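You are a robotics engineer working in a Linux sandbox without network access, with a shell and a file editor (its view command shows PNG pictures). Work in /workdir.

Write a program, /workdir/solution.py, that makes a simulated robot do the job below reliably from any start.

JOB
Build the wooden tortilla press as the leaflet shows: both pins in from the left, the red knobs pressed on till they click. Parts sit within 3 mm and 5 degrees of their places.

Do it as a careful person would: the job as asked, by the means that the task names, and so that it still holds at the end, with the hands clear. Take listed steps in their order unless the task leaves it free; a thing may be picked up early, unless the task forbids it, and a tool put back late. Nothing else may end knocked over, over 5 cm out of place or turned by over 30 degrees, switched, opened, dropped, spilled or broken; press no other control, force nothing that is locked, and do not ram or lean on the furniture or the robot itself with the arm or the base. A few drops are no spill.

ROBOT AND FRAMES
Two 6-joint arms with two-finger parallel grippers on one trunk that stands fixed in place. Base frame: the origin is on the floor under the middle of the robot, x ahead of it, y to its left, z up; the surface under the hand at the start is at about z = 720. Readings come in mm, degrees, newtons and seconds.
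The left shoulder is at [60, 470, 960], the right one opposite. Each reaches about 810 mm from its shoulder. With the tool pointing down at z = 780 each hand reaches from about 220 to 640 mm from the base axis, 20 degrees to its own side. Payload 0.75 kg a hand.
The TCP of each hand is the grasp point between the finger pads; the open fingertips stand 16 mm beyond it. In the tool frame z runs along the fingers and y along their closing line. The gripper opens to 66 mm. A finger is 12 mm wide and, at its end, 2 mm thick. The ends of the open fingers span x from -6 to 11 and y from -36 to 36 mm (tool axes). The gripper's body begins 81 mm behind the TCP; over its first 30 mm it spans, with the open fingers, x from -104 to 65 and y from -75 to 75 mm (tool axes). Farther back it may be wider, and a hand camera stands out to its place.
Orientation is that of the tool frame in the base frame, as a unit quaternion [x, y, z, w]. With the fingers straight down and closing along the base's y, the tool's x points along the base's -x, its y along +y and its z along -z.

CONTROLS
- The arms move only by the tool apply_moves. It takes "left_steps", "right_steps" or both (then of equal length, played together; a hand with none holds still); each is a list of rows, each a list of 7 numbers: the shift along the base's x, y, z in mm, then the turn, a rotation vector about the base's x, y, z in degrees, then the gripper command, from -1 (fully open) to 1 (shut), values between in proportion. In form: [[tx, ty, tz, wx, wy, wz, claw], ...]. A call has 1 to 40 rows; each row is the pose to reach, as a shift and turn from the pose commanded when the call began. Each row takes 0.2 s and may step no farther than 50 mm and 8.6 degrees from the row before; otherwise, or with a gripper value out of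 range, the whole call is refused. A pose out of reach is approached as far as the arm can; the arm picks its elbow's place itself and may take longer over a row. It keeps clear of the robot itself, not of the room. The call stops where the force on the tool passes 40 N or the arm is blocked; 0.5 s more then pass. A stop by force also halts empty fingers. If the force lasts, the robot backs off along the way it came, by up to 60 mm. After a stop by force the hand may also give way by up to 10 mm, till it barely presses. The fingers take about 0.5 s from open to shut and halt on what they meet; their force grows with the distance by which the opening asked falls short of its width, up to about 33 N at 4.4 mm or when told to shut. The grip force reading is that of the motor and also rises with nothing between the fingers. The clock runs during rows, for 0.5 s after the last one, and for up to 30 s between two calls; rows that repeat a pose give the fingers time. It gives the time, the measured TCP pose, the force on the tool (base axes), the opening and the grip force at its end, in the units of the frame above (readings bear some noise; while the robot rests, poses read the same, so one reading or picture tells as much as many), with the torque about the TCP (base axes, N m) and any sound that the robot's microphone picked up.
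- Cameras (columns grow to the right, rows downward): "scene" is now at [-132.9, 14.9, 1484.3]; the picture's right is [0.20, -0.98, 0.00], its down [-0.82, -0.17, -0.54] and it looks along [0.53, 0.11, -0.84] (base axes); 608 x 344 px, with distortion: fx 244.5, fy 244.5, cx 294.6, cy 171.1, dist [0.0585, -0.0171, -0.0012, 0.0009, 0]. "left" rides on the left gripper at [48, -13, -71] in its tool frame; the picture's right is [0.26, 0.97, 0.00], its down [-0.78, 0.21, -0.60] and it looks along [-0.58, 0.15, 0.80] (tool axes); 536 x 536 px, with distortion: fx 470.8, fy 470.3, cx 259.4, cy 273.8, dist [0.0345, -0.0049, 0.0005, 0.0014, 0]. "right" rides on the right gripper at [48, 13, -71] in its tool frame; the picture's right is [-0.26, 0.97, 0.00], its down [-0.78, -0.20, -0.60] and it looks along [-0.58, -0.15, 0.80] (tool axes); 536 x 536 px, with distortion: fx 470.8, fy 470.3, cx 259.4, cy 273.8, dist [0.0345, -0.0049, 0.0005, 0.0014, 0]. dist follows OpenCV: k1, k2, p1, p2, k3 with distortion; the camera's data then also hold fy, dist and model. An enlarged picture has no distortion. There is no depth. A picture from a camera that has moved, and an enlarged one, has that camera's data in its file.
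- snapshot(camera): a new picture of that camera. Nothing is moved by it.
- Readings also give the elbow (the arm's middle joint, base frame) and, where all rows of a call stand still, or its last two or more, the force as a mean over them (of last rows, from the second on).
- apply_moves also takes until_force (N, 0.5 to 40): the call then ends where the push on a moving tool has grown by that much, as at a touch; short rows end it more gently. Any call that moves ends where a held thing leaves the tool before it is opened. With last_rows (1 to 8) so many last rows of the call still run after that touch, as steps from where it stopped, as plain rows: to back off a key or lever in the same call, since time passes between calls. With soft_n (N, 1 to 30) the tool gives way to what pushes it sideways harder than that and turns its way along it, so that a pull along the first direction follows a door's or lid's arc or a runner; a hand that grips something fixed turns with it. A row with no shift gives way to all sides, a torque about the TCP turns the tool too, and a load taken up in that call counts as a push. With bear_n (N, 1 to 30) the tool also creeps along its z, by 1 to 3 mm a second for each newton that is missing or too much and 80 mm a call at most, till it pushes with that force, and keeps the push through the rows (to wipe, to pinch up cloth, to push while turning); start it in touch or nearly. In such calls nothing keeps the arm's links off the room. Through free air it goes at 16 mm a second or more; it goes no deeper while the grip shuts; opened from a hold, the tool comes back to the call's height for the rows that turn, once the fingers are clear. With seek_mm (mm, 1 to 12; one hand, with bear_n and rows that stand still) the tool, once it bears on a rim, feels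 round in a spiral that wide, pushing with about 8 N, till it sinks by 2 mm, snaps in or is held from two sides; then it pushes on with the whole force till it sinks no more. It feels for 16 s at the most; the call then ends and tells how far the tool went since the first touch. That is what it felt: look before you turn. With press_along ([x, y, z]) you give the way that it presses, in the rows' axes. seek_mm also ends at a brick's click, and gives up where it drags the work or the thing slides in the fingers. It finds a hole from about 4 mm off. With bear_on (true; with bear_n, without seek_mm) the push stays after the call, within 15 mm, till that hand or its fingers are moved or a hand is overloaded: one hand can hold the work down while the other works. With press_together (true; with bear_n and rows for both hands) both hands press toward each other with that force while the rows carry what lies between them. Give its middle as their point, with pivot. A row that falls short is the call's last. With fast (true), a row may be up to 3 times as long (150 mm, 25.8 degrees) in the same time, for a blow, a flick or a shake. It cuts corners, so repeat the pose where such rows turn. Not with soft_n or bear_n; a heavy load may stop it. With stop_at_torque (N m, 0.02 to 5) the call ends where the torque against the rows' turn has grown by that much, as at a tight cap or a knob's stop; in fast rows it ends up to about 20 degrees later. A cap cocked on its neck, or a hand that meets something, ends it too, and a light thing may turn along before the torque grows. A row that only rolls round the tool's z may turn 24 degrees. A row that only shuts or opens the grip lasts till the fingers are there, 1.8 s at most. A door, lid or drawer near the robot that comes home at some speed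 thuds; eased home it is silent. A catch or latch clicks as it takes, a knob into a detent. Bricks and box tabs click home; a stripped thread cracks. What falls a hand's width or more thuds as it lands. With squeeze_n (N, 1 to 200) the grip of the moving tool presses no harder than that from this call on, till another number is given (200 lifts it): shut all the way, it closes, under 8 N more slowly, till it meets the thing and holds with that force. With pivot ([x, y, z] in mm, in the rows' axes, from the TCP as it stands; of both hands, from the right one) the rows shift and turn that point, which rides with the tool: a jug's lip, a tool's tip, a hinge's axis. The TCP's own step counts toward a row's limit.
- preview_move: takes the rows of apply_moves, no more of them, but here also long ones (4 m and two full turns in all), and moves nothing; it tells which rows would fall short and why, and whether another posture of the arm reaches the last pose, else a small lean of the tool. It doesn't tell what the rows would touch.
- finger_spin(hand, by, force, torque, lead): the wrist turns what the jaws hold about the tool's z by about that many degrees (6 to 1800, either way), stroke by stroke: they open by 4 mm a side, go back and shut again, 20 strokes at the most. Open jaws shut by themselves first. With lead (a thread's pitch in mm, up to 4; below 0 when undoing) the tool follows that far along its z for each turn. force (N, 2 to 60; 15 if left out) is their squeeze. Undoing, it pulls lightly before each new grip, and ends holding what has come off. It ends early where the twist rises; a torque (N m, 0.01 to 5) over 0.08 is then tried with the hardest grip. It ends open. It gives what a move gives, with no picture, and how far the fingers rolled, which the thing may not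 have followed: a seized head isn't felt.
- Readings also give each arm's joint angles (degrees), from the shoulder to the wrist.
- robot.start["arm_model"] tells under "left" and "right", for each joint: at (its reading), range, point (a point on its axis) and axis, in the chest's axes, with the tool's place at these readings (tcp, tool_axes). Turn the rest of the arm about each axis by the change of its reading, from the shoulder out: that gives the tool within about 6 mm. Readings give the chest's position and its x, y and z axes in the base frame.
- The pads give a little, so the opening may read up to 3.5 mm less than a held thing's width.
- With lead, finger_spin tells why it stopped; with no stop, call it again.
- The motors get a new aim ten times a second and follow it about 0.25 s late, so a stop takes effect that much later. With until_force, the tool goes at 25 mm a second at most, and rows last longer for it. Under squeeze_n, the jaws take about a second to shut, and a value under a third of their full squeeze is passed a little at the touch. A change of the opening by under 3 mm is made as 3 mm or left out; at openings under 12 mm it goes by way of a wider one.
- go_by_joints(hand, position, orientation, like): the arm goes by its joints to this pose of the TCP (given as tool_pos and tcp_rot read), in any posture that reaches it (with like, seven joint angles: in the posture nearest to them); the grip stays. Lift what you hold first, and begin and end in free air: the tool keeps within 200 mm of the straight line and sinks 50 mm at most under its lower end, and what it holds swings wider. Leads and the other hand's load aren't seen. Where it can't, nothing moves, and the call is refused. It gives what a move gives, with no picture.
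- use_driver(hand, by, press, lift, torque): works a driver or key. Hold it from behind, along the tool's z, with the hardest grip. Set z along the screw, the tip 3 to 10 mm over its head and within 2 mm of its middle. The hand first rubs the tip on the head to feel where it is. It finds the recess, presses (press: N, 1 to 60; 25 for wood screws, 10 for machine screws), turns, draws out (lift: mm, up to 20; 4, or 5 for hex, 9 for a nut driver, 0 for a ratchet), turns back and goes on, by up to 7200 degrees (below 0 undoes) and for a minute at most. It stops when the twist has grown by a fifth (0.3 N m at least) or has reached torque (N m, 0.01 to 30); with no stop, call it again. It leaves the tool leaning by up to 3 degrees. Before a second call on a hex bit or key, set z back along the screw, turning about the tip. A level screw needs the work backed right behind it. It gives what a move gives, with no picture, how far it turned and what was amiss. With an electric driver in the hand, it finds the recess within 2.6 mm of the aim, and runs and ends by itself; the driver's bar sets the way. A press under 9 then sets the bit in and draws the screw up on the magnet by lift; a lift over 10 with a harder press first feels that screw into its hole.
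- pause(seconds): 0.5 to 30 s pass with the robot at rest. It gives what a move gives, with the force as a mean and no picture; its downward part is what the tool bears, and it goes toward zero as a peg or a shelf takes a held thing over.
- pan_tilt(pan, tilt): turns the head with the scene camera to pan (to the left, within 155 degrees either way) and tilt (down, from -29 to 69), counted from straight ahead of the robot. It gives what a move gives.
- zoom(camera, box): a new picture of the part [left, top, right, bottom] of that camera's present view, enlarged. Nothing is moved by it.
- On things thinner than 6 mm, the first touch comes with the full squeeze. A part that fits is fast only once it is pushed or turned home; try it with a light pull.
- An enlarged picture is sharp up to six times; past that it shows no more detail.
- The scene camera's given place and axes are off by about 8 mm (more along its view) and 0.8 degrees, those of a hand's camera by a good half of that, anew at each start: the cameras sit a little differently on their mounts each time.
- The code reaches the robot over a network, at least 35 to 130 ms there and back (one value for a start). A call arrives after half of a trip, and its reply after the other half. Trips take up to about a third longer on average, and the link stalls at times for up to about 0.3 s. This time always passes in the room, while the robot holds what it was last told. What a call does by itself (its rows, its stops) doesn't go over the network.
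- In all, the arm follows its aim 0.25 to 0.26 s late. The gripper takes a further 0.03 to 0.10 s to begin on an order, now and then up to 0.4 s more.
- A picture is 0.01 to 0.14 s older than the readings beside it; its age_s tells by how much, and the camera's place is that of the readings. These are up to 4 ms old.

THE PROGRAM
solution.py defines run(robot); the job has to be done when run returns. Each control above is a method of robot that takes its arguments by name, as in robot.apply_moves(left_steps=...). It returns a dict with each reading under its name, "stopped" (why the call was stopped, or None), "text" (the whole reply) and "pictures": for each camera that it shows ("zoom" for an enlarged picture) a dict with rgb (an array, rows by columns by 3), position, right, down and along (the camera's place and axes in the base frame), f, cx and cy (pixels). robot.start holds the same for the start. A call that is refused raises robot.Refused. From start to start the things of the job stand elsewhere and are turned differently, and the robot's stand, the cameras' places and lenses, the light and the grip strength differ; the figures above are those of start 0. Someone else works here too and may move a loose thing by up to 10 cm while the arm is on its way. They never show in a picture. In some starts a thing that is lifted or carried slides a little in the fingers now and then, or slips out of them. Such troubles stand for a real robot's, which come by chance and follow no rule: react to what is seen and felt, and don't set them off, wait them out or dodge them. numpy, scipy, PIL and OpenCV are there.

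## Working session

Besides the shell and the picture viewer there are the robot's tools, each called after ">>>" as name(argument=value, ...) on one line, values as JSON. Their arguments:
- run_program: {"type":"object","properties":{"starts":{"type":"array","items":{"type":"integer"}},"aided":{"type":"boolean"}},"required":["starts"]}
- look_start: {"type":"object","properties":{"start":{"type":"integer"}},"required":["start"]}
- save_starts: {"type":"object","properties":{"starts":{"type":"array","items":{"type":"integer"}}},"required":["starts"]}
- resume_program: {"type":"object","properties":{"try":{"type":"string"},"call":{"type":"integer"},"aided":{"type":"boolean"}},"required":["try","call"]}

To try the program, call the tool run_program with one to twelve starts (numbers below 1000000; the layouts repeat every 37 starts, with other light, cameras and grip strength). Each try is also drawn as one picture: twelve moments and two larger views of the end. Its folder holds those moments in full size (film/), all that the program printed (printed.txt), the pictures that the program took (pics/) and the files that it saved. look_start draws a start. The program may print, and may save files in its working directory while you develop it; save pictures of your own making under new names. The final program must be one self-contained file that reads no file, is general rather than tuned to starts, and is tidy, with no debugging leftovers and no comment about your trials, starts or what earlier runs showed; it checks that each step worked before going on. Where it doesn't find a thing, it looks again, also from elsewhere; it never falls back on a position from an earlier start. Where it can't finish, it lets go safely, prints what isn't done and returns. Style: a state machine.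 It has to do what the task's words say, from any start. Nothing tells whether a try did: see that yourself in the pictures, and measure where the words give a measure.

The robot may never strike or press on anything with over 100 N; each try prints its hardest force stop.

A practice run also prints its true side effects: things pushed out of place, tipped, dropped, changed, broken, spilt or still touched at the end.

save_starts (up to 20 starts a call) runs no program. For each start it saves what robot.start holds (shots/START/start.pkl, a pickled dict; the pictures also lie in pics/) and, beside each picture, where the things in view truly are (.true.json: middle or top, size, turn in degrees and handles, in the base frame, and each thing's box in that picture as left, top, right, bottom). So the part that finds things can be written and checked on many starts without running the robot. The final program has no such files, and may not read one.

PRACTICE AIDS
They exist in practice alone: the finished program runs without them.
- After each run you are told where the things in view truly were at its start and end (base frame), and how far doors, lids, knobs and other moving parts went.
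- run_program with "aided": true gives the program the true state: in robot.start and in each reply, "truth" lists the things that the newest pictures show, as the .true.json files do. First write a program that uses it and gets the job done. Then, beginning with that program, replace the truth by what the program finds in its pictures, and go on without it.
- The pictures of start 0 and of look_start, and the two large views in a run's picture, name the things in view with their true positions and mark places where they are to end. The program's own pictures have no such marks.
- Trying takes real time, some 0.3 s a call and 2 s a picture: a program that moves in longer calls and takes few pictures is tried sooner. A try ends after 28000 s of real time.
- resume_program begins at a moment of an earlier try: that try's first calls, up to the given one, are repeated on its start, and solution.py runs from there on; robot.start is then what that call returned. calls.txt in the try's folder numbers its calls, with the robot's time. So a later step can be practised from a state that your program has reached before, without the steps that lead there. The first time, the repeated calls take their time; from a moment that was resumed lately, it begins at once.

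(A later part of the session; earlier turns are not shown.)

```bash
cd /workdir; cat src/h_job.py
```

```text
# ------------------------------------------------------------------------------------------------ the leaflet

class Mating(NamedTuple):
    """How a kind of part goes to its seat, in the base's axes."""
    hand: str  # the arm that usually does it
    way: np.ndarray  # the direction in which the part goes home
    nose: np.ndarray  # the point of the part that has to be right
    gates: list  # offsets from the seat, in free air, at which the part is lined up
    stages: list  # distances from the seat, in touch, at which the progress is checked
    stride: float = 25  # the longest push, which also limits the force where the part sticks


MATINGS = {"block": Mating("left", -Z, -TENON * Z, [36 * Z, 18 * Z], [8, 0]),
           "post": Mating("left", -Z, -TENON * Z, [36 * Z, 18 * Z], [8, 0]),
           "lid": Mating("right", -Z, LID_HOLE, [12 * X + 97 * Z, 50 * Z], [30, 19, 5, 0]),
           "bar": Mating("left", -Z, 0 * Z, [32 * Z, 13 * Z], [3, 0]),
           "lever": Mating("right", -Z, LEVER_HOLE, [52 * Z, 32 * Z], [20, 5, 0]),
           "pin": Mating("left", -Y, -PIN_LENGTH * Y, [125 * Y, 103 * Y], [80, 52, 19, 0], 9.5),
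           "knob": Mating("right", Y, 0 * Y, [-33 * Y, -15 * Y], [5])}
# These parts lie flat on what is under them, and nothing but their pin fixes them lengthwise.
SLIDING = ("lid", "lever")
# How far a seated part may give when it is touched: blocks and posts rock in their mortises.
PLAY = {**dict.fromkeys(("block", "post"), spread((0.15, 0.15, 0.25), (1.0, 0.6, 0.5))),
        **dict.fromkeys(SLIDING, spread((0.4, 0.3, 0.02), (0.02, 0.02, 0.2))),
        "bar": spread(0.12, 0.2), "pin": spread(0.4, 0.4), "knob": spread(0.12, 0.25)}
# The point of a part that later parts have to meet.
MEETINGS = {"block": BLOCK_HOLE, "post": POST_HOLE, "lid": np.array([-25.0, 0, 38]), "lever": LEVER_HOLE, "pin": -PIN_LENGTH * Y}


class Step(NamedTuple):
    """A step of the leaflet: where the part's origin belongs in the base's axes, and the steps whose parts guide it."""
    name: str
    kind: str
    place: tuple
    guides: tuple = ()


STEPS = [RIGHT_BLOCK := Step("right hinge block", "block", (100, -31.5, 0)),
         LEFT_BLOCK := Step("left hinge block", "block", (100, 31.5, 0)),
         RIGHT_POST := Step("right lever post", "post", (-100, -27.5, 0)),
         LEFT_POST := Step("left lever post", "post", (-100, 27.5, 0)),
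         LID := Step("lid", "lid", (15.8, 0, 0), (RIGHT_BLOCK, LEFT_BLOCK)),
         HINGE_PIN := Step("hinge pin", "pin", (100, 42.5, 28.2), (LEFT_BLOCK, LID, RIGHT_BLOCK)),
         Step("hinge knob", "knob", (100, -44.7, 28.2), (HINGE_PIN,)),
         Step("pressure bar", "bar", (-9.3, 0, 45.2), (LID,)),
         LEVER := Step("lever", "lever", (1, 0, 64.2), (RIGHT_POST, LEFT_POST)),
         LEVER_PIN := Step("lever pin", "pin", (-100, 42.5, 64.5), (LEFT_POST, LEVER, RIGHT_POST)),
         Step("lever knob", "knob", (-100, -44.7, 64.5), (LEVER_PIN,))]


# ------------------------------------------------------------------------------------------------ the job

DRAWN_EDGE = 255.0  # the base's near edge comes this far toward the robot
ATTEMPTS = 8


class State(enum.Enum):
    SURVEY = enum.auto()
    DRAW_BASE = enum.auto()
    NEXT_STEP = enum.auto()
    PICK = enum.auto()
    SET_ASIDE = enum.auto()
    MATE = enum.auto()
    PUSH_HOME = enum.auto()
    RETURN_BASE = enum.auto()
    LET_GO = enum.auto()
    REPORT = enum.auto()
    DONE = enum.auto()


class Job:
    """The state machine. Each state is a method that does its work, checks it, and names the next state."""

    def __init__(self, robot):
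        self.rig = Rig(robot)
        self.bench, self.belief = Bench(self.rig), self.rig.belief
        self.base = self.bench.base
        self.state, self.step, self.arm = State.SURVEY, STEPS[0], self.rig.left
        self.placed, self.clicked, self.attempts = {}, set(), {}
        self.eyes, self.exits = [], {}

    def run(self):
        # For each state: its work, the state to go on with after trouble, and the one to go on with when it is given up.
        table = {State.SURVEY: (self.survey, State.SURVEY, State.REPORT),
                 State.DRAW_BASE: (self.draw_base, State.DRAW_BASE, State.RETURN_BASE),
                 State.NEXT_STEP: (self.next_step, State.NEXT_STEP, State.LET_GO),
                 State.PICK: (self.pick, State.NEXT_STEP, State.LET_GO),
                 State.SET_ASIDE: (self.set_aside, State.NEXT_STEP, State.LET_GO),
                 State.MATE: (self.mate, State.NEXT_STEP, State.LET_GO),
                 State.PUSH_HOME: (self.push_home, State.NEXT_STEP, State.LET_GO),
                 State.LET_GO: (self.let_go, State.LET_GO, State.RETURN_BASE),
                 State.RETURN_BASE: (self.return_base, State.RETURN_BASE, State.REPORT),
                 State.REPORT: (self.report, State.REPORT, State.DONE)}
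        while self.state is not State.DONE:
            work, retry, give_up = table[self.state]
            key = (self.state, self.step)
            self.attempts[key] = self.attempts.get(key, 0) + 1
            if self.attempts[key] > ATTEMPTS * (3 if self.state is State.NEXT_STEP else 1):
                self.state = give_up
                continue
            try:
                self.state = work()
            except (Trouble, self.rig.robot.Refused) as trouble:
                print(f"{self.state.name.lower()} ({self.step.name}): {trouble}")
                self.state = retry
            self.withdraw()

    # ---------------------------------------------------------------- looking

    def look(self, at, arms=None, width=260):
        """Looks at a spot with the head and with the hands. Gives the views and the share of each body's edges found."""
        arms = self.eyes if arms is None else arms
        views = [self.rig.shoot(arm, at, width) for arm in (None, *arms)]
        return views, self.rig.look(views, self.bench.things + [finger for arm in arms if arm.gap > 15 for finger in arm.fingers])

    def loosen_press(self, moved):
        self.belief.loosen(self.base, moved * spread((1, 1, 0.15), (0.1, 0.2, 0.4)))
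        for part in self.placed.values():
            self.belief.loosen(part, moved * PLAY[part.kind])

    def look_at_base(self, at, moved):
        """Looks at a spot of the press, which may have been moved by some millimetres."""
        self.loosen_press(moved)
        saved = self.belief.save()
        views, shares = self.look(at, width=300)
        if shares.get(self.base, 1) < 0.75:
            self.belief.restore(saved)
            shares = self.bench.find_base(views)
        for part in self.placed.values():
            if shares.get(part, 1) < 0.45:
                self.belief.loosen(part, spread(1.5, 1.5))
        return views, shares

    def watch(self, moved):
        """Looks at the part in the working hand and at what lies round it. Tells whether it is still held as it was."""
        arm, part = self.arm, self.arm.held
        self.check_hold(arm)
        before = part.local
        self.belief.loosen(part, (0.4 + moved) * spread((0.5, 0.1, 0.5), (0.15, 0.8, 0.15)), arm.pose)
        views, shares = self.look_at_base(carry(part.pose, MATINGS[part.kind].nose), moved)
        if shares.get(part, 0) < 0.3 and not self.bench.find_in_hand(arm, views):
            raise Trouble(f"the {part.kind} is not to be seen in the hand")
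        distance, angle = mismatch(part.kind, before, part.local)
        return distance < 6 and angle < 7

    def check_hold(self, arm):
        if arm.held and abs(arm.gap + 1.5 - arm.grasp.width) > 4.5:
            part, arm.held = arm.held, None
            self.belief.put(part, self.bench.board, part.pose, spread(1, 1))
            part.known = False
            raise Trouble(f"the {part.kind} has slipped from the fingers")

    def search(self, parts, centre, radius, sights):
        """Looks at a region from one side after another, till the parts are found."""
        arm = self.rig.left if centre[1] > self.bench.board.at[1] else self.rig.right
        self.rig.park(self.rig.other(arm))
        for forward_share, inward_share in sights:
            if (T := self.rig.vantage(arm, centre, (forward_share, -inward_share * arm.side, -1), 380)) is None:
                continue
            self.rig.travel(arm, T)
            views, _ = self.look(centre, [arm], 350)
            self.find(parts, views, centre, radius)
            if all(part.known for part in parts):
                return

    def find(self, parts, views, centre, radius):
        for part in parts:
            part.known = part.known or self.bench.find_in_stock(part, views)
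        for part in parts:
            part.known = part.known or self.bench.find(part, views, centre, radius)

    def follow_up(self, views, shares):
        """Searches for loose parts that are not where they were. Tells whether all is as it was."""
        same = True
        for part in self.bench.parts:
            if shares.get(part, 1) < 0.25 and part.root is self.rig.room and part not in self.placed.values():
                before, part.known = part.pose, False
                if not self.bench.choose(part, views, [(before, spread(3, 3), pose(part.middle))], part.parent, 0.3):
                    self.bench.find(part, views, part.middle, 125)
                same = same and part.known and mismatch(part.kind, before, part.pose) < (4, 5)
        return same

    def locate(self):
        """The parts that could serve the present step; if none is known, they are searched for."""
        parts = [part for part in self.bench.parts if part.kind == self.step.kind and part not in self.placed.values()]
        mating, seat, board = MATINGS[self.step.kind], self.seat(self.step), self.bench.board.pose
        lost = [part for part in parts if not part.known]
        if lost and length(lost[0].middle - carry(seat, SHAPES[self.step.kind].middle)) < length(mating.gates[0]) + 30:
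            views, _ = self.look_at_base(seat[:3, 3], 1)
            guesses = [(seat @ pose(-depth * mating.way), spread(3, 3), seat) for depth in range(0, int(length(mating.gates[-1])), 8)]
            self.bench.choose(lost[0], views, guesses, self.base, 0.35)
        regions = [*(part.middle * (1, 1, 0) + board[2, 3] * Z for part in lost),
                   *carry(board, [(20, 330, 10), (0, -220, 10), (-200, 170, 0), (-200, -170, 0), (-60, 0, 20), (-190, 400, 0), (-190, -400, 0)])]
        for k, centre in enumerate(regions):
            if any(part.known for part in parts) and (k >= len(lost) or all(part.known for part in parts)):
                break
            self.search(parts, centre, 170, [(0.45, 0.35), (0.1, 0.7)])
        near = [part for part in parts if part.known and mismatch(part.kind, part.pose, seat)[0] < 30]
        return near or [part for part in parts if part.known]

    # ---------------------------------------------------------------- seats

    def seat(self, step, guides=None):
        """The pose that a step's part should have, given where the parts that guide it truly are."""
        offset, guides = np.zeros(3), guides or step.guides
        for guide in guides:
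            offset += (carry(self.placed[guide].local, MEETINGS[guide.kind]) - MEETINGS[guide.kind] - guide.place) / len(guides)
        return self.base.pose @ pose(step.place + offset * (1, step.kind != "pin", 1))

    def misfit(self, step, part):
        """How far a part is short of its seat, how far its nose is beside it, and by how much the part is turned."""
        mating, seat = MATINGS[step.kind], self.seat(step)
        points = np.array([SHAPES[step.kind].middle, mating.nose])
        middle, nose = points - carry(inv(seat) @ part.pose, points)
        return middle @ mating.way, length(np.cross(nose, mating.way)), mismatch(part.kind, part.pose, seat)[1]

    def sits(self, step, tolerance):
        short, aside, angle = self.misfit(step, self.placed[step])
        return abs(short) < max(tolerance, 2.0) and aside < tolerance and angle < 4.5 and (step.kind != "knob" or step in self.clicked)

    def gates(self):
        return [self.base.pose[:3, :3] @ gate for gate in MATINGS[self.step.kind].gates]

    def way(self, kind):
        return self.base.pose[:3, :3] @ MATINGS[kind].way

    # ---------------------------------------------------------------- getting clear

    def withdraw(self, *arms):
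        """Takes hands out of tight places by the ways noted for them, opening those that hold nothing."""
        for arm in arms or list(self.exits):
            opening, poses = self.exits.pop(arm, (None, []))
            try:
                self.check_hold(arm)
            except Trouble as trouble:
                print(trouble)
            try:
                if opening and not arm.held and arm.opening < opening - 1:
                    self.rig.grip(arm, opening)
                if poses:
                    self.rig.follow(arm, *poses, step=8)
            except (Trouble, self.rig.robot.Refused) as trouble:
                print(f"drawing back: {trouble}")

    def release(self, stance, part, parent):
        """Lets go of a part, draws back, and looks where the part has come to rest."""
        arm = stance.arm
        back = standoff(part.kind, inv(part.pose) @ arm.pose)
        if arm.held:
            self.belief.put(part, parent, part.pose, spread(1.0, 1.5), pose(part.middle))
        arm.held, self.exits[arm] = None, (stance.opening, [arm.pose @ pose(-back * Z)])
        self.withdraw(arm)
        views, shares = self.look_at_base(part.middle, 0.5)
        if shares.get(part, 0) < 0.3 and not self.bench.choose(part, views, [(part.pose, spread(4, 5), pose(part.middle))], parent, 0.3):
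            part.known = False
            raise Trouble(f"the {part.kind} is not where it was let go")

    def set_fingers(self, contacts, way, ahead=0 * X, keep_off=()):
        """Sets shut fingers on bodies; `contacts` gives each arm's body and a point in that body's axes."""
        relative = {}
        for arm, (body, point) in contacts.items():
            T = touching(self.rig, arm, body, carry(body.pose, point), way, ahead, keep_off)
            relative[arm], arm.opening = inv(body.pose) @ T, 0
            self.rig.travel(arm, shifted(T, 45 * Z - 7 * way))
            self.eyes = [*dict.fromkeys([*self.eyes, arm])]
        self.look_at_base(np.mean([carry(body.pose, point) for body, point in contacts.values()], axis=0), 0.3)
        for arm, (body, _) in contacts.items():
            T = body.pose @ relative[arm]
            self.exits[arm] = (None, [shifted(T, -6 * way), shifted(T, 45 * Z - 7 * way)])
            self.rig.follow(arm, shifted(T, -6 * way), step=8)
            self.rig.settle(arm, shifted(T, -5 * way), way=way)
        self.look_at_base(np.mean([carry(body.pose, point) for body, point in contacts.values()], axis=0), 0.3)
        self.rig.press({arm: (body.pose @ relative[arm], FINGERTIP, way) for arm, (body, _) in contacts.items()}, 0, 1)

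    def shove(self, moves, way, most):
< truncated lines 278-388 >
...ed else SKEWS)
                places = planner.stances(arms, self.seat(self.step), self.gates())
                options.append((*planner.direct(picks, places, mating.nose, self.way(part.kind)), part))
                if arms is not usual:
                    cost, pick, _ = planner.staged(picks.values(), places.values())
                    options.append((cost + 3, pick, part))
            cost, stance, part = min(options, key=lambda option: option[0])
            if cost < 12:
                break
        if cost == np.inf:
            raise Trouble(f"no grasp suits the {self.step.kind}")
        return part, stance

    def pick(self):
        """Takes the step's part and lifts it."""
        rig, parts = self.rig, self.locate()
        if not parts:
            raise Trouble(f"no {self.step.kind} is to be found")
        part, stance = self.plan(parts)
        planned, arm = part.pose, stance.arm
        relative = inv(planned) @ stance.tool
        back = pose(-standoff(part.kind, relative) * Z)
        rig.park(rig.other(arm))
        self.arm, self.eyes, arm.opening = arm, [arm], stance.opening
        rig.travel(arm, stance.tool @ back)
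        self.belief.loosen(part, spread((0.7, 0.7, 0.1), (0.1, 0.1, 1)), pose(part.middle))
        views, shares = self.look(part.middle, width=300)
        if not self.follow_up(views, shares) or mismatch(part.kind, planned, part.pose)[0] > 8:
            return State.PICK
        T = part.pose @ relative
        self.exits[arm] = (stance.opening, [T @ back])
        rig.settle(arm, T @ back, tolerance=1.5, way=T[:3, 2])
        rig.follow(arm, T @ pose(-3 * Z), step=7)
        rig.settle(arm, T)
        rig.grip(arm, 0)
        if abs(arm.gap + 1.5 - stance.grasp.width) > 4.5:
            raise Trouble(f"the fingers have missed the {part.kind}")
        self.take(part, stance.grasp.pose)
        arm.grasp = stance.grasp
        arm.unsettle(1)
        self.exits[arm] = (stance.opening, [shifted(arm.pose, lift) for lift in LIFTS[::-1]])
        self.withdraw()
        return State.MATE if arm.held else State.NEXT_STEP

    def take(self, part, grasp):
        """Notes that the working hand holds a part, with the tool at about this pose in the part's axes."""
        arm = self.arm
        self.belief.put(part, arm.tool, arm.pose @ inv(grasp), spread((1.8, 0.3, 1.8), (0.7, 2.5, 0.7)), arm.pose @ pose(8 * Z))
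        arm.held = part

    def held_grasp(self):
        return Grasp(inv(self.arm.held.local), self.arm.grasp.width)

    def set_aside(self):
        """Sets the held part down on the table, in a pose from which a better grasp can be had."""
        rig, arm, part = self.rig, self.arm, self.arm.held
        planner = Planner(rig, self.bench, part)
        places = planner.stances(rig.arms, self.seat(self.step), self.gates()) if part.kind == self.step.kind else {}
        hold = [Stance(0.0, arm, self.held_grasp(), part.pose, arm.pose, 0.0)]
        rest = planner.staged(hold, places.values())[2] or planner.staged(hold, [])[2]
        if rest is None:
            raise Trouble(f"there is no place to set the {part.kind} down")
        rig.park(rig.other(arm))
        self.eyes, spot = [arm], inv(self.bench.board.pose) @ rest.part
        rig.travel(arm, shifted(rest.tool, LIFTS[0]))
        for height in (LIFTS[0], 10 * Z):
            rig.settle(arm, shifted(self.bench.board.pose @ spot, height) @ inv(part.local), tolerance=1.5)
            self.watch(0)
        self.exits[arm] = (rest.opening, [shifted(arm.pose, 30 * Z)])
        rig.press({arm: (shifted(self.bench.board.pose @ spot, -3 * Z) @ inv(part.local), FINGERTIP, -Z)}, 0, 2)
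        self.release(rest, part, self.bench.board)
        return State.NEXT_STEP

    def mate(self):
        """Carries the held part to its seat, lines it up, presses it in by stages and lets go."""
        rig, step, arm, part = self.rig, self.step, self.arm, self.arm.held
        mating, self.eyes = MATINGS[step.kind], [arm]
        rig.park(rig.other(arm))
        self.watch(0)
        stance = Planner(rig, self.bench, part).stance(arm, self.held_grasp(), self.seat(step), self.gates(), least=0.2)
        if stance is None:
            return State.SET_ASIDE
        self.take(part, inv(self.seat(step)) @ stance.tool)

        def goal(offset):
            """The tool's pose, the nose and the way. A pin is steered by the hole that it has to enter next."""
            ahead = step.guides[np.digitize(offset[1], (79, 51))] if step.kind == "pin" else None
            T = self.seat(step, ahead and [ahead]) @ pose(offset) @ inv(part.local)
            return T, carry(part.local, mating.nose), self.way(step.kind)

        if step.kind == "knob":
            self.touch_pin(step.guides[0])
        if step.kind == "pin":
            self.back_upright(step, stance)
        rig.travel(arm, goal(mating.gates[0])[0])
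        for gate in mating.gates:
            for _ in range(4):
                T, nose, way = goal(gate)
                rig.settle(arm, T, nose, 2.5 if gate is mating.gates[0] else 1.0, way)
                self.exits[arm] = (stance.opening, [goal(mating.gates[0])[0]])
                if not self.watch(0):
                    return State.MATE
                if apart(T, goal(gate)[0])[0] < (8 if gate is mating.gates[0] else 2.0):
                    break
        T, nose, way = goal(mating.gates[-1])
        rig.settle(arm, T, nose, 0.6, way)
        rig.heard = ""
        for depth in mating.stages:
            self.exits[arm] = (stance.opening, [goal(gate)[0] for gate in mating.gates[::-1]])
            self.insert(goal, depth)
            if depth and step.kind in SLIDING:
                rig.settle(arm, *goal(depth * Z)[:2], 0.6, way if depth > 25 else self.way("pin"), free=False)
        if step.kind == "knob":
            self.snap_knob(lambda: goal(0 * Z))
        if step.kind in SLIDING:
            self.trim(stance)
        self.release(stance, part, self.placed[step.guides[0]] if step.kind == "knob" else self.base)
        self.placed[step] = part
        if step.kind == "knob":
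            self.push_pin(step.guides[0])
        return State.NEXT_STEP

    def insert(self, goal, depth):
        """Presses the held part on to a stage. Where it sticks, it is eased back, lined up again and rubbed round."""
        rig, arm, mating = self.rig, self.arm, MATINGS[self.step.kind]
        for radius in (0, 0, 2, 3.5):
            if radius:
                _, nose, way = goal(0 * Z)
                rig.move({arm: arm.circling(nose, way, radius)}, {arm: (nose, 4 * way)})
            short = self.misfit(self.step, arm.held)[0]
            for stop in np.linspace(short, depth, 2 + int(max(short - depth, 0) / mating.stride))[1:]:
                if rig.press({arm: goal(-stop * mating.way)}, 1, 4) > 3:
                    break
            if not self.watch(1):
                raise Trouble(f"the {self.step.kind} has shifted in the fingers")
            short = self.misfit(self.step, arm.held)[0]
            if short < depth + (2.5 if depth else 1.5):
                return
            T, nose, way = goal(-(short + 1.5) * mating.way)
            rig.move({arm: arm.correction(T, nose, 0.6)}, {arm: (nose, 0 * Z)})
        raise Trouble(f"the {self.step.kind} does not go in")

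    def trim(self, stance):
        """Lets the part lie, looks whether its hole lines up, and slides it along with a fresh pinch till it does."""
        rig, arm, part = self.rig, self.arm, self.arm.held
        offset, arm.held = inv(self.seat(self.step)) @ part.pose, None
        for _ in range(4):
            flat = self.seat(self.step) @ pose(offset[:3, 3] * (1, 1, 0), turn_of(offset) * Z)
            self.belief.put(part, self.base, flat, spread((2, 1, 0.15), (0.1, 0.1, 0.8)))
            rig.grip(arm, stance.opening)
            self.look_at_base(carry(part.pose, MATINGS[part.kind].nose), 0.5)
            offset = inv(self.seat(self.step)) @ part.pose
            if abs(offset[0, 3]) < 0.8:
                return
            rig.grip(arm, 0)
            rig.settle(arm, shifted(arm.pose, -offset[0, 3] * self.base.pose[:3, 0]), tolerance=0.3, free=False)
            offset[0, 3] = 0
        self.belief.loosen(part, spread((2, 1, 0), (0, 0, 0.8)))

    def back_upright(self, step, stance):
        """Sets the right fingers against the top of the block or post that a pin enters last, so that it cannot tip."""
        upright = self.placed[step.guides[-1]]
        point = MEETINGS[upright.kind] + (0, SHAPES[upright.kind].skin[:, 1].min(), 10)
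        left_hand = [(kind, stance.tool @ T) for kind, T in hand_pieces("left", stance.opening)]
        self.set_fingers({self.rig.right: (upright, point)}, -self.way("pin"), keep_off=left_hand)
        self.loosen_press(1)
        self.eyes = [self.arm]

    def touch_pin(self, step):
        """Sets the left fingers on a pin's head and pushes the pin home; they stay there."""
        self.set_fingers({self.rig.left: (self.placed[step], PIN_HEAD * Y)}, self.way("pin"))
        self.push_pin(step)

    def push_pin(self, step):
        """Pushes a pin home with the left fingers, which are on its head."""
        pin, way, arm = self.placed[step], self.way("pin"), self.rig.left
        for _ in range(8):
            short = self.misfit(step, pin)[0]
            if short < 1.3:
                return
            made = self.shove({arm: min(short, 15) * way}, way, 5)[arm] @ way
            self.belief.put(pin, self.base, shifted(pin.pose, made * way), spread((0.4, 1 + abs(made) / 3, 0.4), 0.7))
            self.look_at_base(pin.at, 1.5)
        raise Trouble("the pin does not go home")

    def snap_knob(self, goal):
        """Presses knob and pin together, harder and harder, till the knob is heard to take."""
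        rig, left, right = self.rig, self.rig.left, self.rig.right
        backing, way = left.q, self.way("knob")
        for force in (4, 9, 14, 18, 22, 26, 30, 34):
            T, nose, _ = goal()
            done = rig.move({right: right.correction(T, nose, 3), left: [backing]}, {right: (nose, force * way), left: (FINGERTIP, -force * way)})
            if "snap" in rig.heard or "click" in rig.heard:
                self.clicked.add(self.step)
            if self.step in self.clicked or not done:
                break
        rig.move({right: [right.q], left: [left.q]}, {right: (), left: ()})
        self.belief.loosen(self.placed[self.step.guides[0]], spread((0.2, 1.5, 0.2), 0.4))

    def push_home(self):
        """Pushes a pin, or a knob on its pin, the rest of the way with shut fingers."""
        step, part, right = self.step, self.placed[self.step], self.rig.right
        self.rig.park(right)
        self.touch_pin(step if step.kind == "pin" else step.guides[0])
        if step.kind == "knob" and step not in self.clicked:
            self.rig.heard = ""
            self.set_fingers({right: (part, -KNOB_LENGTH * Y)}, self.way("knob"))
            T = shifted(right.pose, self.misfit(step, part)[0] * self.way("knob"))
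            self.snap_knob(lambda: (T, FINGERTIP, None))
            self.belief.loosen(part, spread((0.3, 3, 0.3), 1))
            self.withdraw(right)
            self.look_at_base(part.at, 1)
            self.push_pin(step.guides[0])
        return State.NEXT_STEP

    def let_go(self):
        """The job cannot be finished: what the hands hold is set down."""
        self.arm = next((arm for arm in self.rig.arms if arm.held), None)
        if self.arm is None:
            return State.RETURN_BASE
        self.set_aside()
        return State.LET_GO

    def return_base(self):
        """Slides the base home with two fingertips on its near face, and nudges it sideways where the brackets catch it."""
        rig, bench = self.rig, self.bench
        self.eyes = []
        for arm in rig.arms:
            rig.park(arm)
        self.look_at_base(self.base.at, 0.5)
        near, far = bench.base_ends
        if bench.along > -2.5 and near[2] < 2.5:
            return State.REPORT
        if bench.along > -4 and abs(near[1]) > 0.6:
            return self.nudge_base(0)
        if -37 < bench.along < -26 and abs(far[1]) > 0.8:
            return self.nudge_base(1)
        points = {arm: np.array([-120, 78 * arm.side, -11]) for arm in rig.arms}
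        self.set_fingers({arm: (self.base, point) for arm, point in points.items()}, X, -bench.along * X)
        self.eyes = []
        for stop in (-185, -150, -100, -72, -50, -34, -17, 1.5):
            if stop < bench.along + 6:
                continue
            near, far = bench.base_ends
            near, far = (end[1] - np.clip(end[1], *np.array([-0.2, 0.2]) * (stop - bench.along)) for end in (near, far))
            target = bench.board.pose @ pose((stop, (near + far) / 2, 0), (far - near) / 240 / DEGREE * Z) @ pose(-stop * X) @ resting_base(min(stop, -2))
            target = shifted(target, max(stop + 2, 0) * X)
            moves = {arm: carry(target, point) - carry(self.base.pose, point) for arm, point in points.items()}
            lacking = np.mean([moves[arm] - made for arm, made in self.shove(moves, X, 8).items()], axis=0)
            self.belief.put(self.base, bench.board, shifted(target, -lacking[0] * X), spread((2, 2, 2), (0.5, 1.5, 1)))
            self.look_at_base(self.base.at, 0)
            if bench.along < stop - 5 or (stop == -34 and abs(bench.base_ends[1, 1]) > 0.8):
                break
        self.belief.loosen(self.base, spread((1, 1, 2), (0.5, 1, 0.5)))
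        return State.RETURN_BASE

    def nudge_base(self, end):
        """Pushes the base's near (0) or far (1) end sideways on to the middle line."""
        side = np.sign(self.bench.base_ends[end, 1])
        arm, way = self.rig.left if side > 0 else self.rig.right, -side * Y
        self.set_fingers({arm: (self.base, ((-60, 55)[end], 85 * side, -13))}, way)
        for _ in range(5):
            error = self.bench.base_ends[end, 1] * side
            if error < 0.45:
                break
            self.shove({arm: 0.75 * error * way}, way, 10)
            self.belief.loosen(self.base, spread((0.3, 0.5 + error / 2, 1.5), (0.5, 0.7, 0.2 + error / 8)))
            self.look_at_base(self.base.at, 0)
        return State.RETURN_BASE

    def report(self):
        """Takes the hands clear, has a last look, and says what is not done."""
        for arm in self.rig.arms:
            self.rig.park(arm)
        for part in self.placed.values():
            self.belief.loosen(part, spread(0.4, 0.4))
        self.eyes = []
        self.look_at_base(self.base.at, 0.5)
        undone = [step.name for step in STEPS if step not in self.placed or not self.sits(step, 3.0)]
        if self.bench.along < -3 or self.bench.base_ends[0, 2] > 3:
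            undone.append("base back in its brackets")
        print("Not done: " + ", ".join(undone) if undone else "The tortilla press is built.")
        return State.DONE


def run(robot):
    Job(robot).run()
```

```bash
cd /workdir; sed -n 275,392p src/h_job.py
```

```text
        self.rig.press({arm: (body.pose @ relative[arm], FINGERTIP, way) for arm, (body, _) in contacts.items()}, 0, 1)

    def shove(self, moves, way, most):
        """Pushes on with the fingers that are set, each by its shift. Gives the shifts that were made."""
        before = {arm: carry(arm.pose, FINGERTIP) for arm in moves}
        self.rig.press({arm: (shifted(arm.pose, by), FINGERTIP, way) for arm, by in moves.items()}, most / 3, most, 0.5)
        for arm in moves:
            self.exits[arm] = (None, [shifted(arm.pose, -6 * way), shifted(arm.pose, 45 * Z - 7 * way)])
        return {arm: carry(arm.pose, FINGERTIP) - before[arm] for arm in moves}

    # ---------------------------------------------------------------- the states

    def survey(self):
        """Finds the board and the parts, and how the cameras sit on the hands."""
        rig, bench = self.rig, self.bench
        attempt = self.attempts[self.state, self.step] - 1
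        for arm in rig.arms:
            rig.anchor(arm)
        rig.move({arm: arm.swing(arm.q, inverse(arm.side, PARK[arm.name])) for arm in rig.arms})
        rig.turn_head((0, 10, -10)[attempt % 3], 52 - 3 * (attempt // 3))
        if self.look(bench.board.at, [], 650)[1].get(bench.board, 0) < 0.4:
            raise Trouble("the board is not to be seen")
        views = [rig.shoot(None, carry(bench.board.pose, (0, -230, 10)), 330)]
        for arm in rig.arms:
            T = rig.vantage(arm, carry(bench.board.pose, (-20, 160 * arm.side, 10)), (0.5, -0.4 * arm.side, -1), 360)
            rig.travel(arm, T if T is not None else PARK[arm.name])
        for arm in rig.arms:
            views.append(rig.shoot(arm))
            if not rig.fit_camera_mount(arm, views[-1]):
                print(f"the {arm.name} camera does not show its fingers well")
        rig.look(views, bench.things + rig.left.fingers + rig.right.fingers)
        for side, centre in ((-1, (0, -230, 10)), (1, (20, 340, 20))):
            parts = [part for part in bench.parts if SIDES[MATINGS[part.kind].hand] == side]
            for part in parts:
                part.known = part.known or (side < 0 and bench.find_in_stock(part, views))
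            if not all(part.known for part in parts):
                self.search(parts, carry(bench.board.pose, centre), 185, [(0.45, 0.35), (0.7, 0.1), (0.15, 0.7)])
        return State.DRAW_BASE

    def draw_base(self):
        """Pinches the wall between a near mortise and the base's edge, lifts it over the brackets and draws it near."""
        rig, bench, board = self.rig, self.bench, self.bench.board
        goal = DRAWN_EDGE + 120 - board.at[0]
        if bench.along < goal + 15:
            return State.NEXT_STEP
        options = []
        for arm, lean in itertools.product(rig.arms, (0, 4, 8, 12, 17)):
            wall, rotation = np.array([-113.75, (28 - lean / 6) * arm.side, -9.5]), pointing(-90 * arm.side, lean)
            grasp = shifted(rotation, wall - carry(rotation, FINGERTIP))
            options.append((arm.strain(self.base.pose @ grasp) + lean / 12, arm, wall, grasp))
        _, arm, wall, grasp = min(options, key=lambda option: option[0])
        rig.park(rig.other(arm))
        self.eyes, arm.opening = [arm], 21.5
        rig.travel(arm, self.base.pose @ shifted(grasp, 45 * Z))
        for height in (45, 16):
            rig.settle(arm, self.base.pose @ shifted(grasp, height * Z), tolerance=1.5)
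            self.look_at_base(carry(self.base.pose, wall), 0)
        rig.settle(arm, self.base.pose @ shifted(grasp, 13 * Z), tolerance=0.7, way=Z)
        self.exits[arm] = (21.5, [shifted(arm.pose, 25 * Z)])
        if rig.press({arm: (self.base.pose @ grasp, FINGERTIP, -Z)}, 0, 2) > 3:
            raise Trouble("the finger does not go into the mortise")
        rig.grip(arm, 0)
        if not 8 < arm.gap < 16:
            raise Trouble("the fingers have missed the base")
        level, poses = board.at[2] + BRACKET_HEIGHT + BASE_THICKNESS + wall[2], []
        for along in np.linspace(min(bench.along, -2), goal, 12):
            spot = carry(board.pose @ resting_base(along), wall)
            height = max(spot[2] + np.interp(along, (-112, 0), (1, 5)), level)
            poses.append(pose(np.r_[spot[:2], height], 1.5 * Y) @ shifted(grasp, -wall))
        try:
            start = carry(arm.pose, FINGERTIP)
            lift = (carry(poses[0], FINGERTIP) - start) * Z + X
            if rig.press({arm: (shifted(arm.pose, lift), FINGERTIP, Z)}, 3, 6, 2) > 3.5:
                spot = start
            else:
                rig.move({arm: arm.line(*poses[1:], step=7)}, {arm: (FINGERTIP, 2 * Z - 2 * X)})
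                spot = carry(board.pose @ resting_base(carry(inv(board.pose) @ arm.pose, FINGERTIP)[0] + 116), wall)
            rig.press({arm: (shifted(arm.pose, (spot - carry(arm.pose, FINGERTIP)) * Z), FINGERTIP, -Z)}, -2, 1, 2)
        finally:
            self.exits[arm] = (21.5, [shifted(arm.pose, 14 * Z), shifted(arm.pose, (10, 0, 50))])
            tip = carry(inv(board.pose) @ arm.pose, FINGERTIP)
            T = shifted(board.pose @ resting_base(tip[0] + 116), (tip[1] - wall[1]) * Y)
            self.belief.put(self.base, board, T, spread((3, 3, 1), (0.5, 1, 2)))
        self.withdraw()
        self.look_at_base(self.base.at, 0)
        return State.DRAW_BASE

    def next_step(self):
        """Goes through the leaflet to the first step that is not done. The latest part must suit the one to come."""
        self.eyes = []
        for step in STEPS:
            self.step = step
            if step not in self.placed:
                self.arm = next((arm for arm in self.rig.arms if arm.held and arm.held.kind == step.kind), None)
                return State.MATE if self.arm else State.PICK
            latest = step == list(self.placed)[-1]
            if not self.sits(step, 2.8):
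                if step.kind in ("pin", "knob") and self.misfit(step, self.placed[step])[1] < 4:
                    return State.PUSH_HOME
                if latest:
                    del self.placed[step]
                    return State.NEXT_STEP
        return State.RETURN_BASE

    def plan(self, parts):
        """The part to take and the stance in which to take it: straight to its seat if that is easy, else by a rest."""
        mating, options = MATINGS[self.step.kind], []
        usual = [arm for arm in self.rig.arms if arm.name == mating.hand and not arm.held]
        for arms in (usual, [arm for arm in self.rig.arms if not arm.held]):
            for part in parts:
                planner = Planner(self.rig, self.bench, part)
                stocked = any(length(part.at - carry(self.bench.board.pose, place)) < 5 for place in STOCK[part.kind])
                fixed = part.parent is self.base or (stocked and part.kind in ("block", "post", "pin", "knob"))
                picks = planner.stances(arms, part.pose, LIFTS, SKEWS[:1] if fixed else SKEWS)
                places = planner.stances(arms, self.seat(self.step), self.gates())
                options.append((*planner.direct(picks, places, mating.nose, self.way(part.kind)), part))
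                if arms is not usual:
                    cost, pick, _ = planner.staged(picks.values(), places.values())
```

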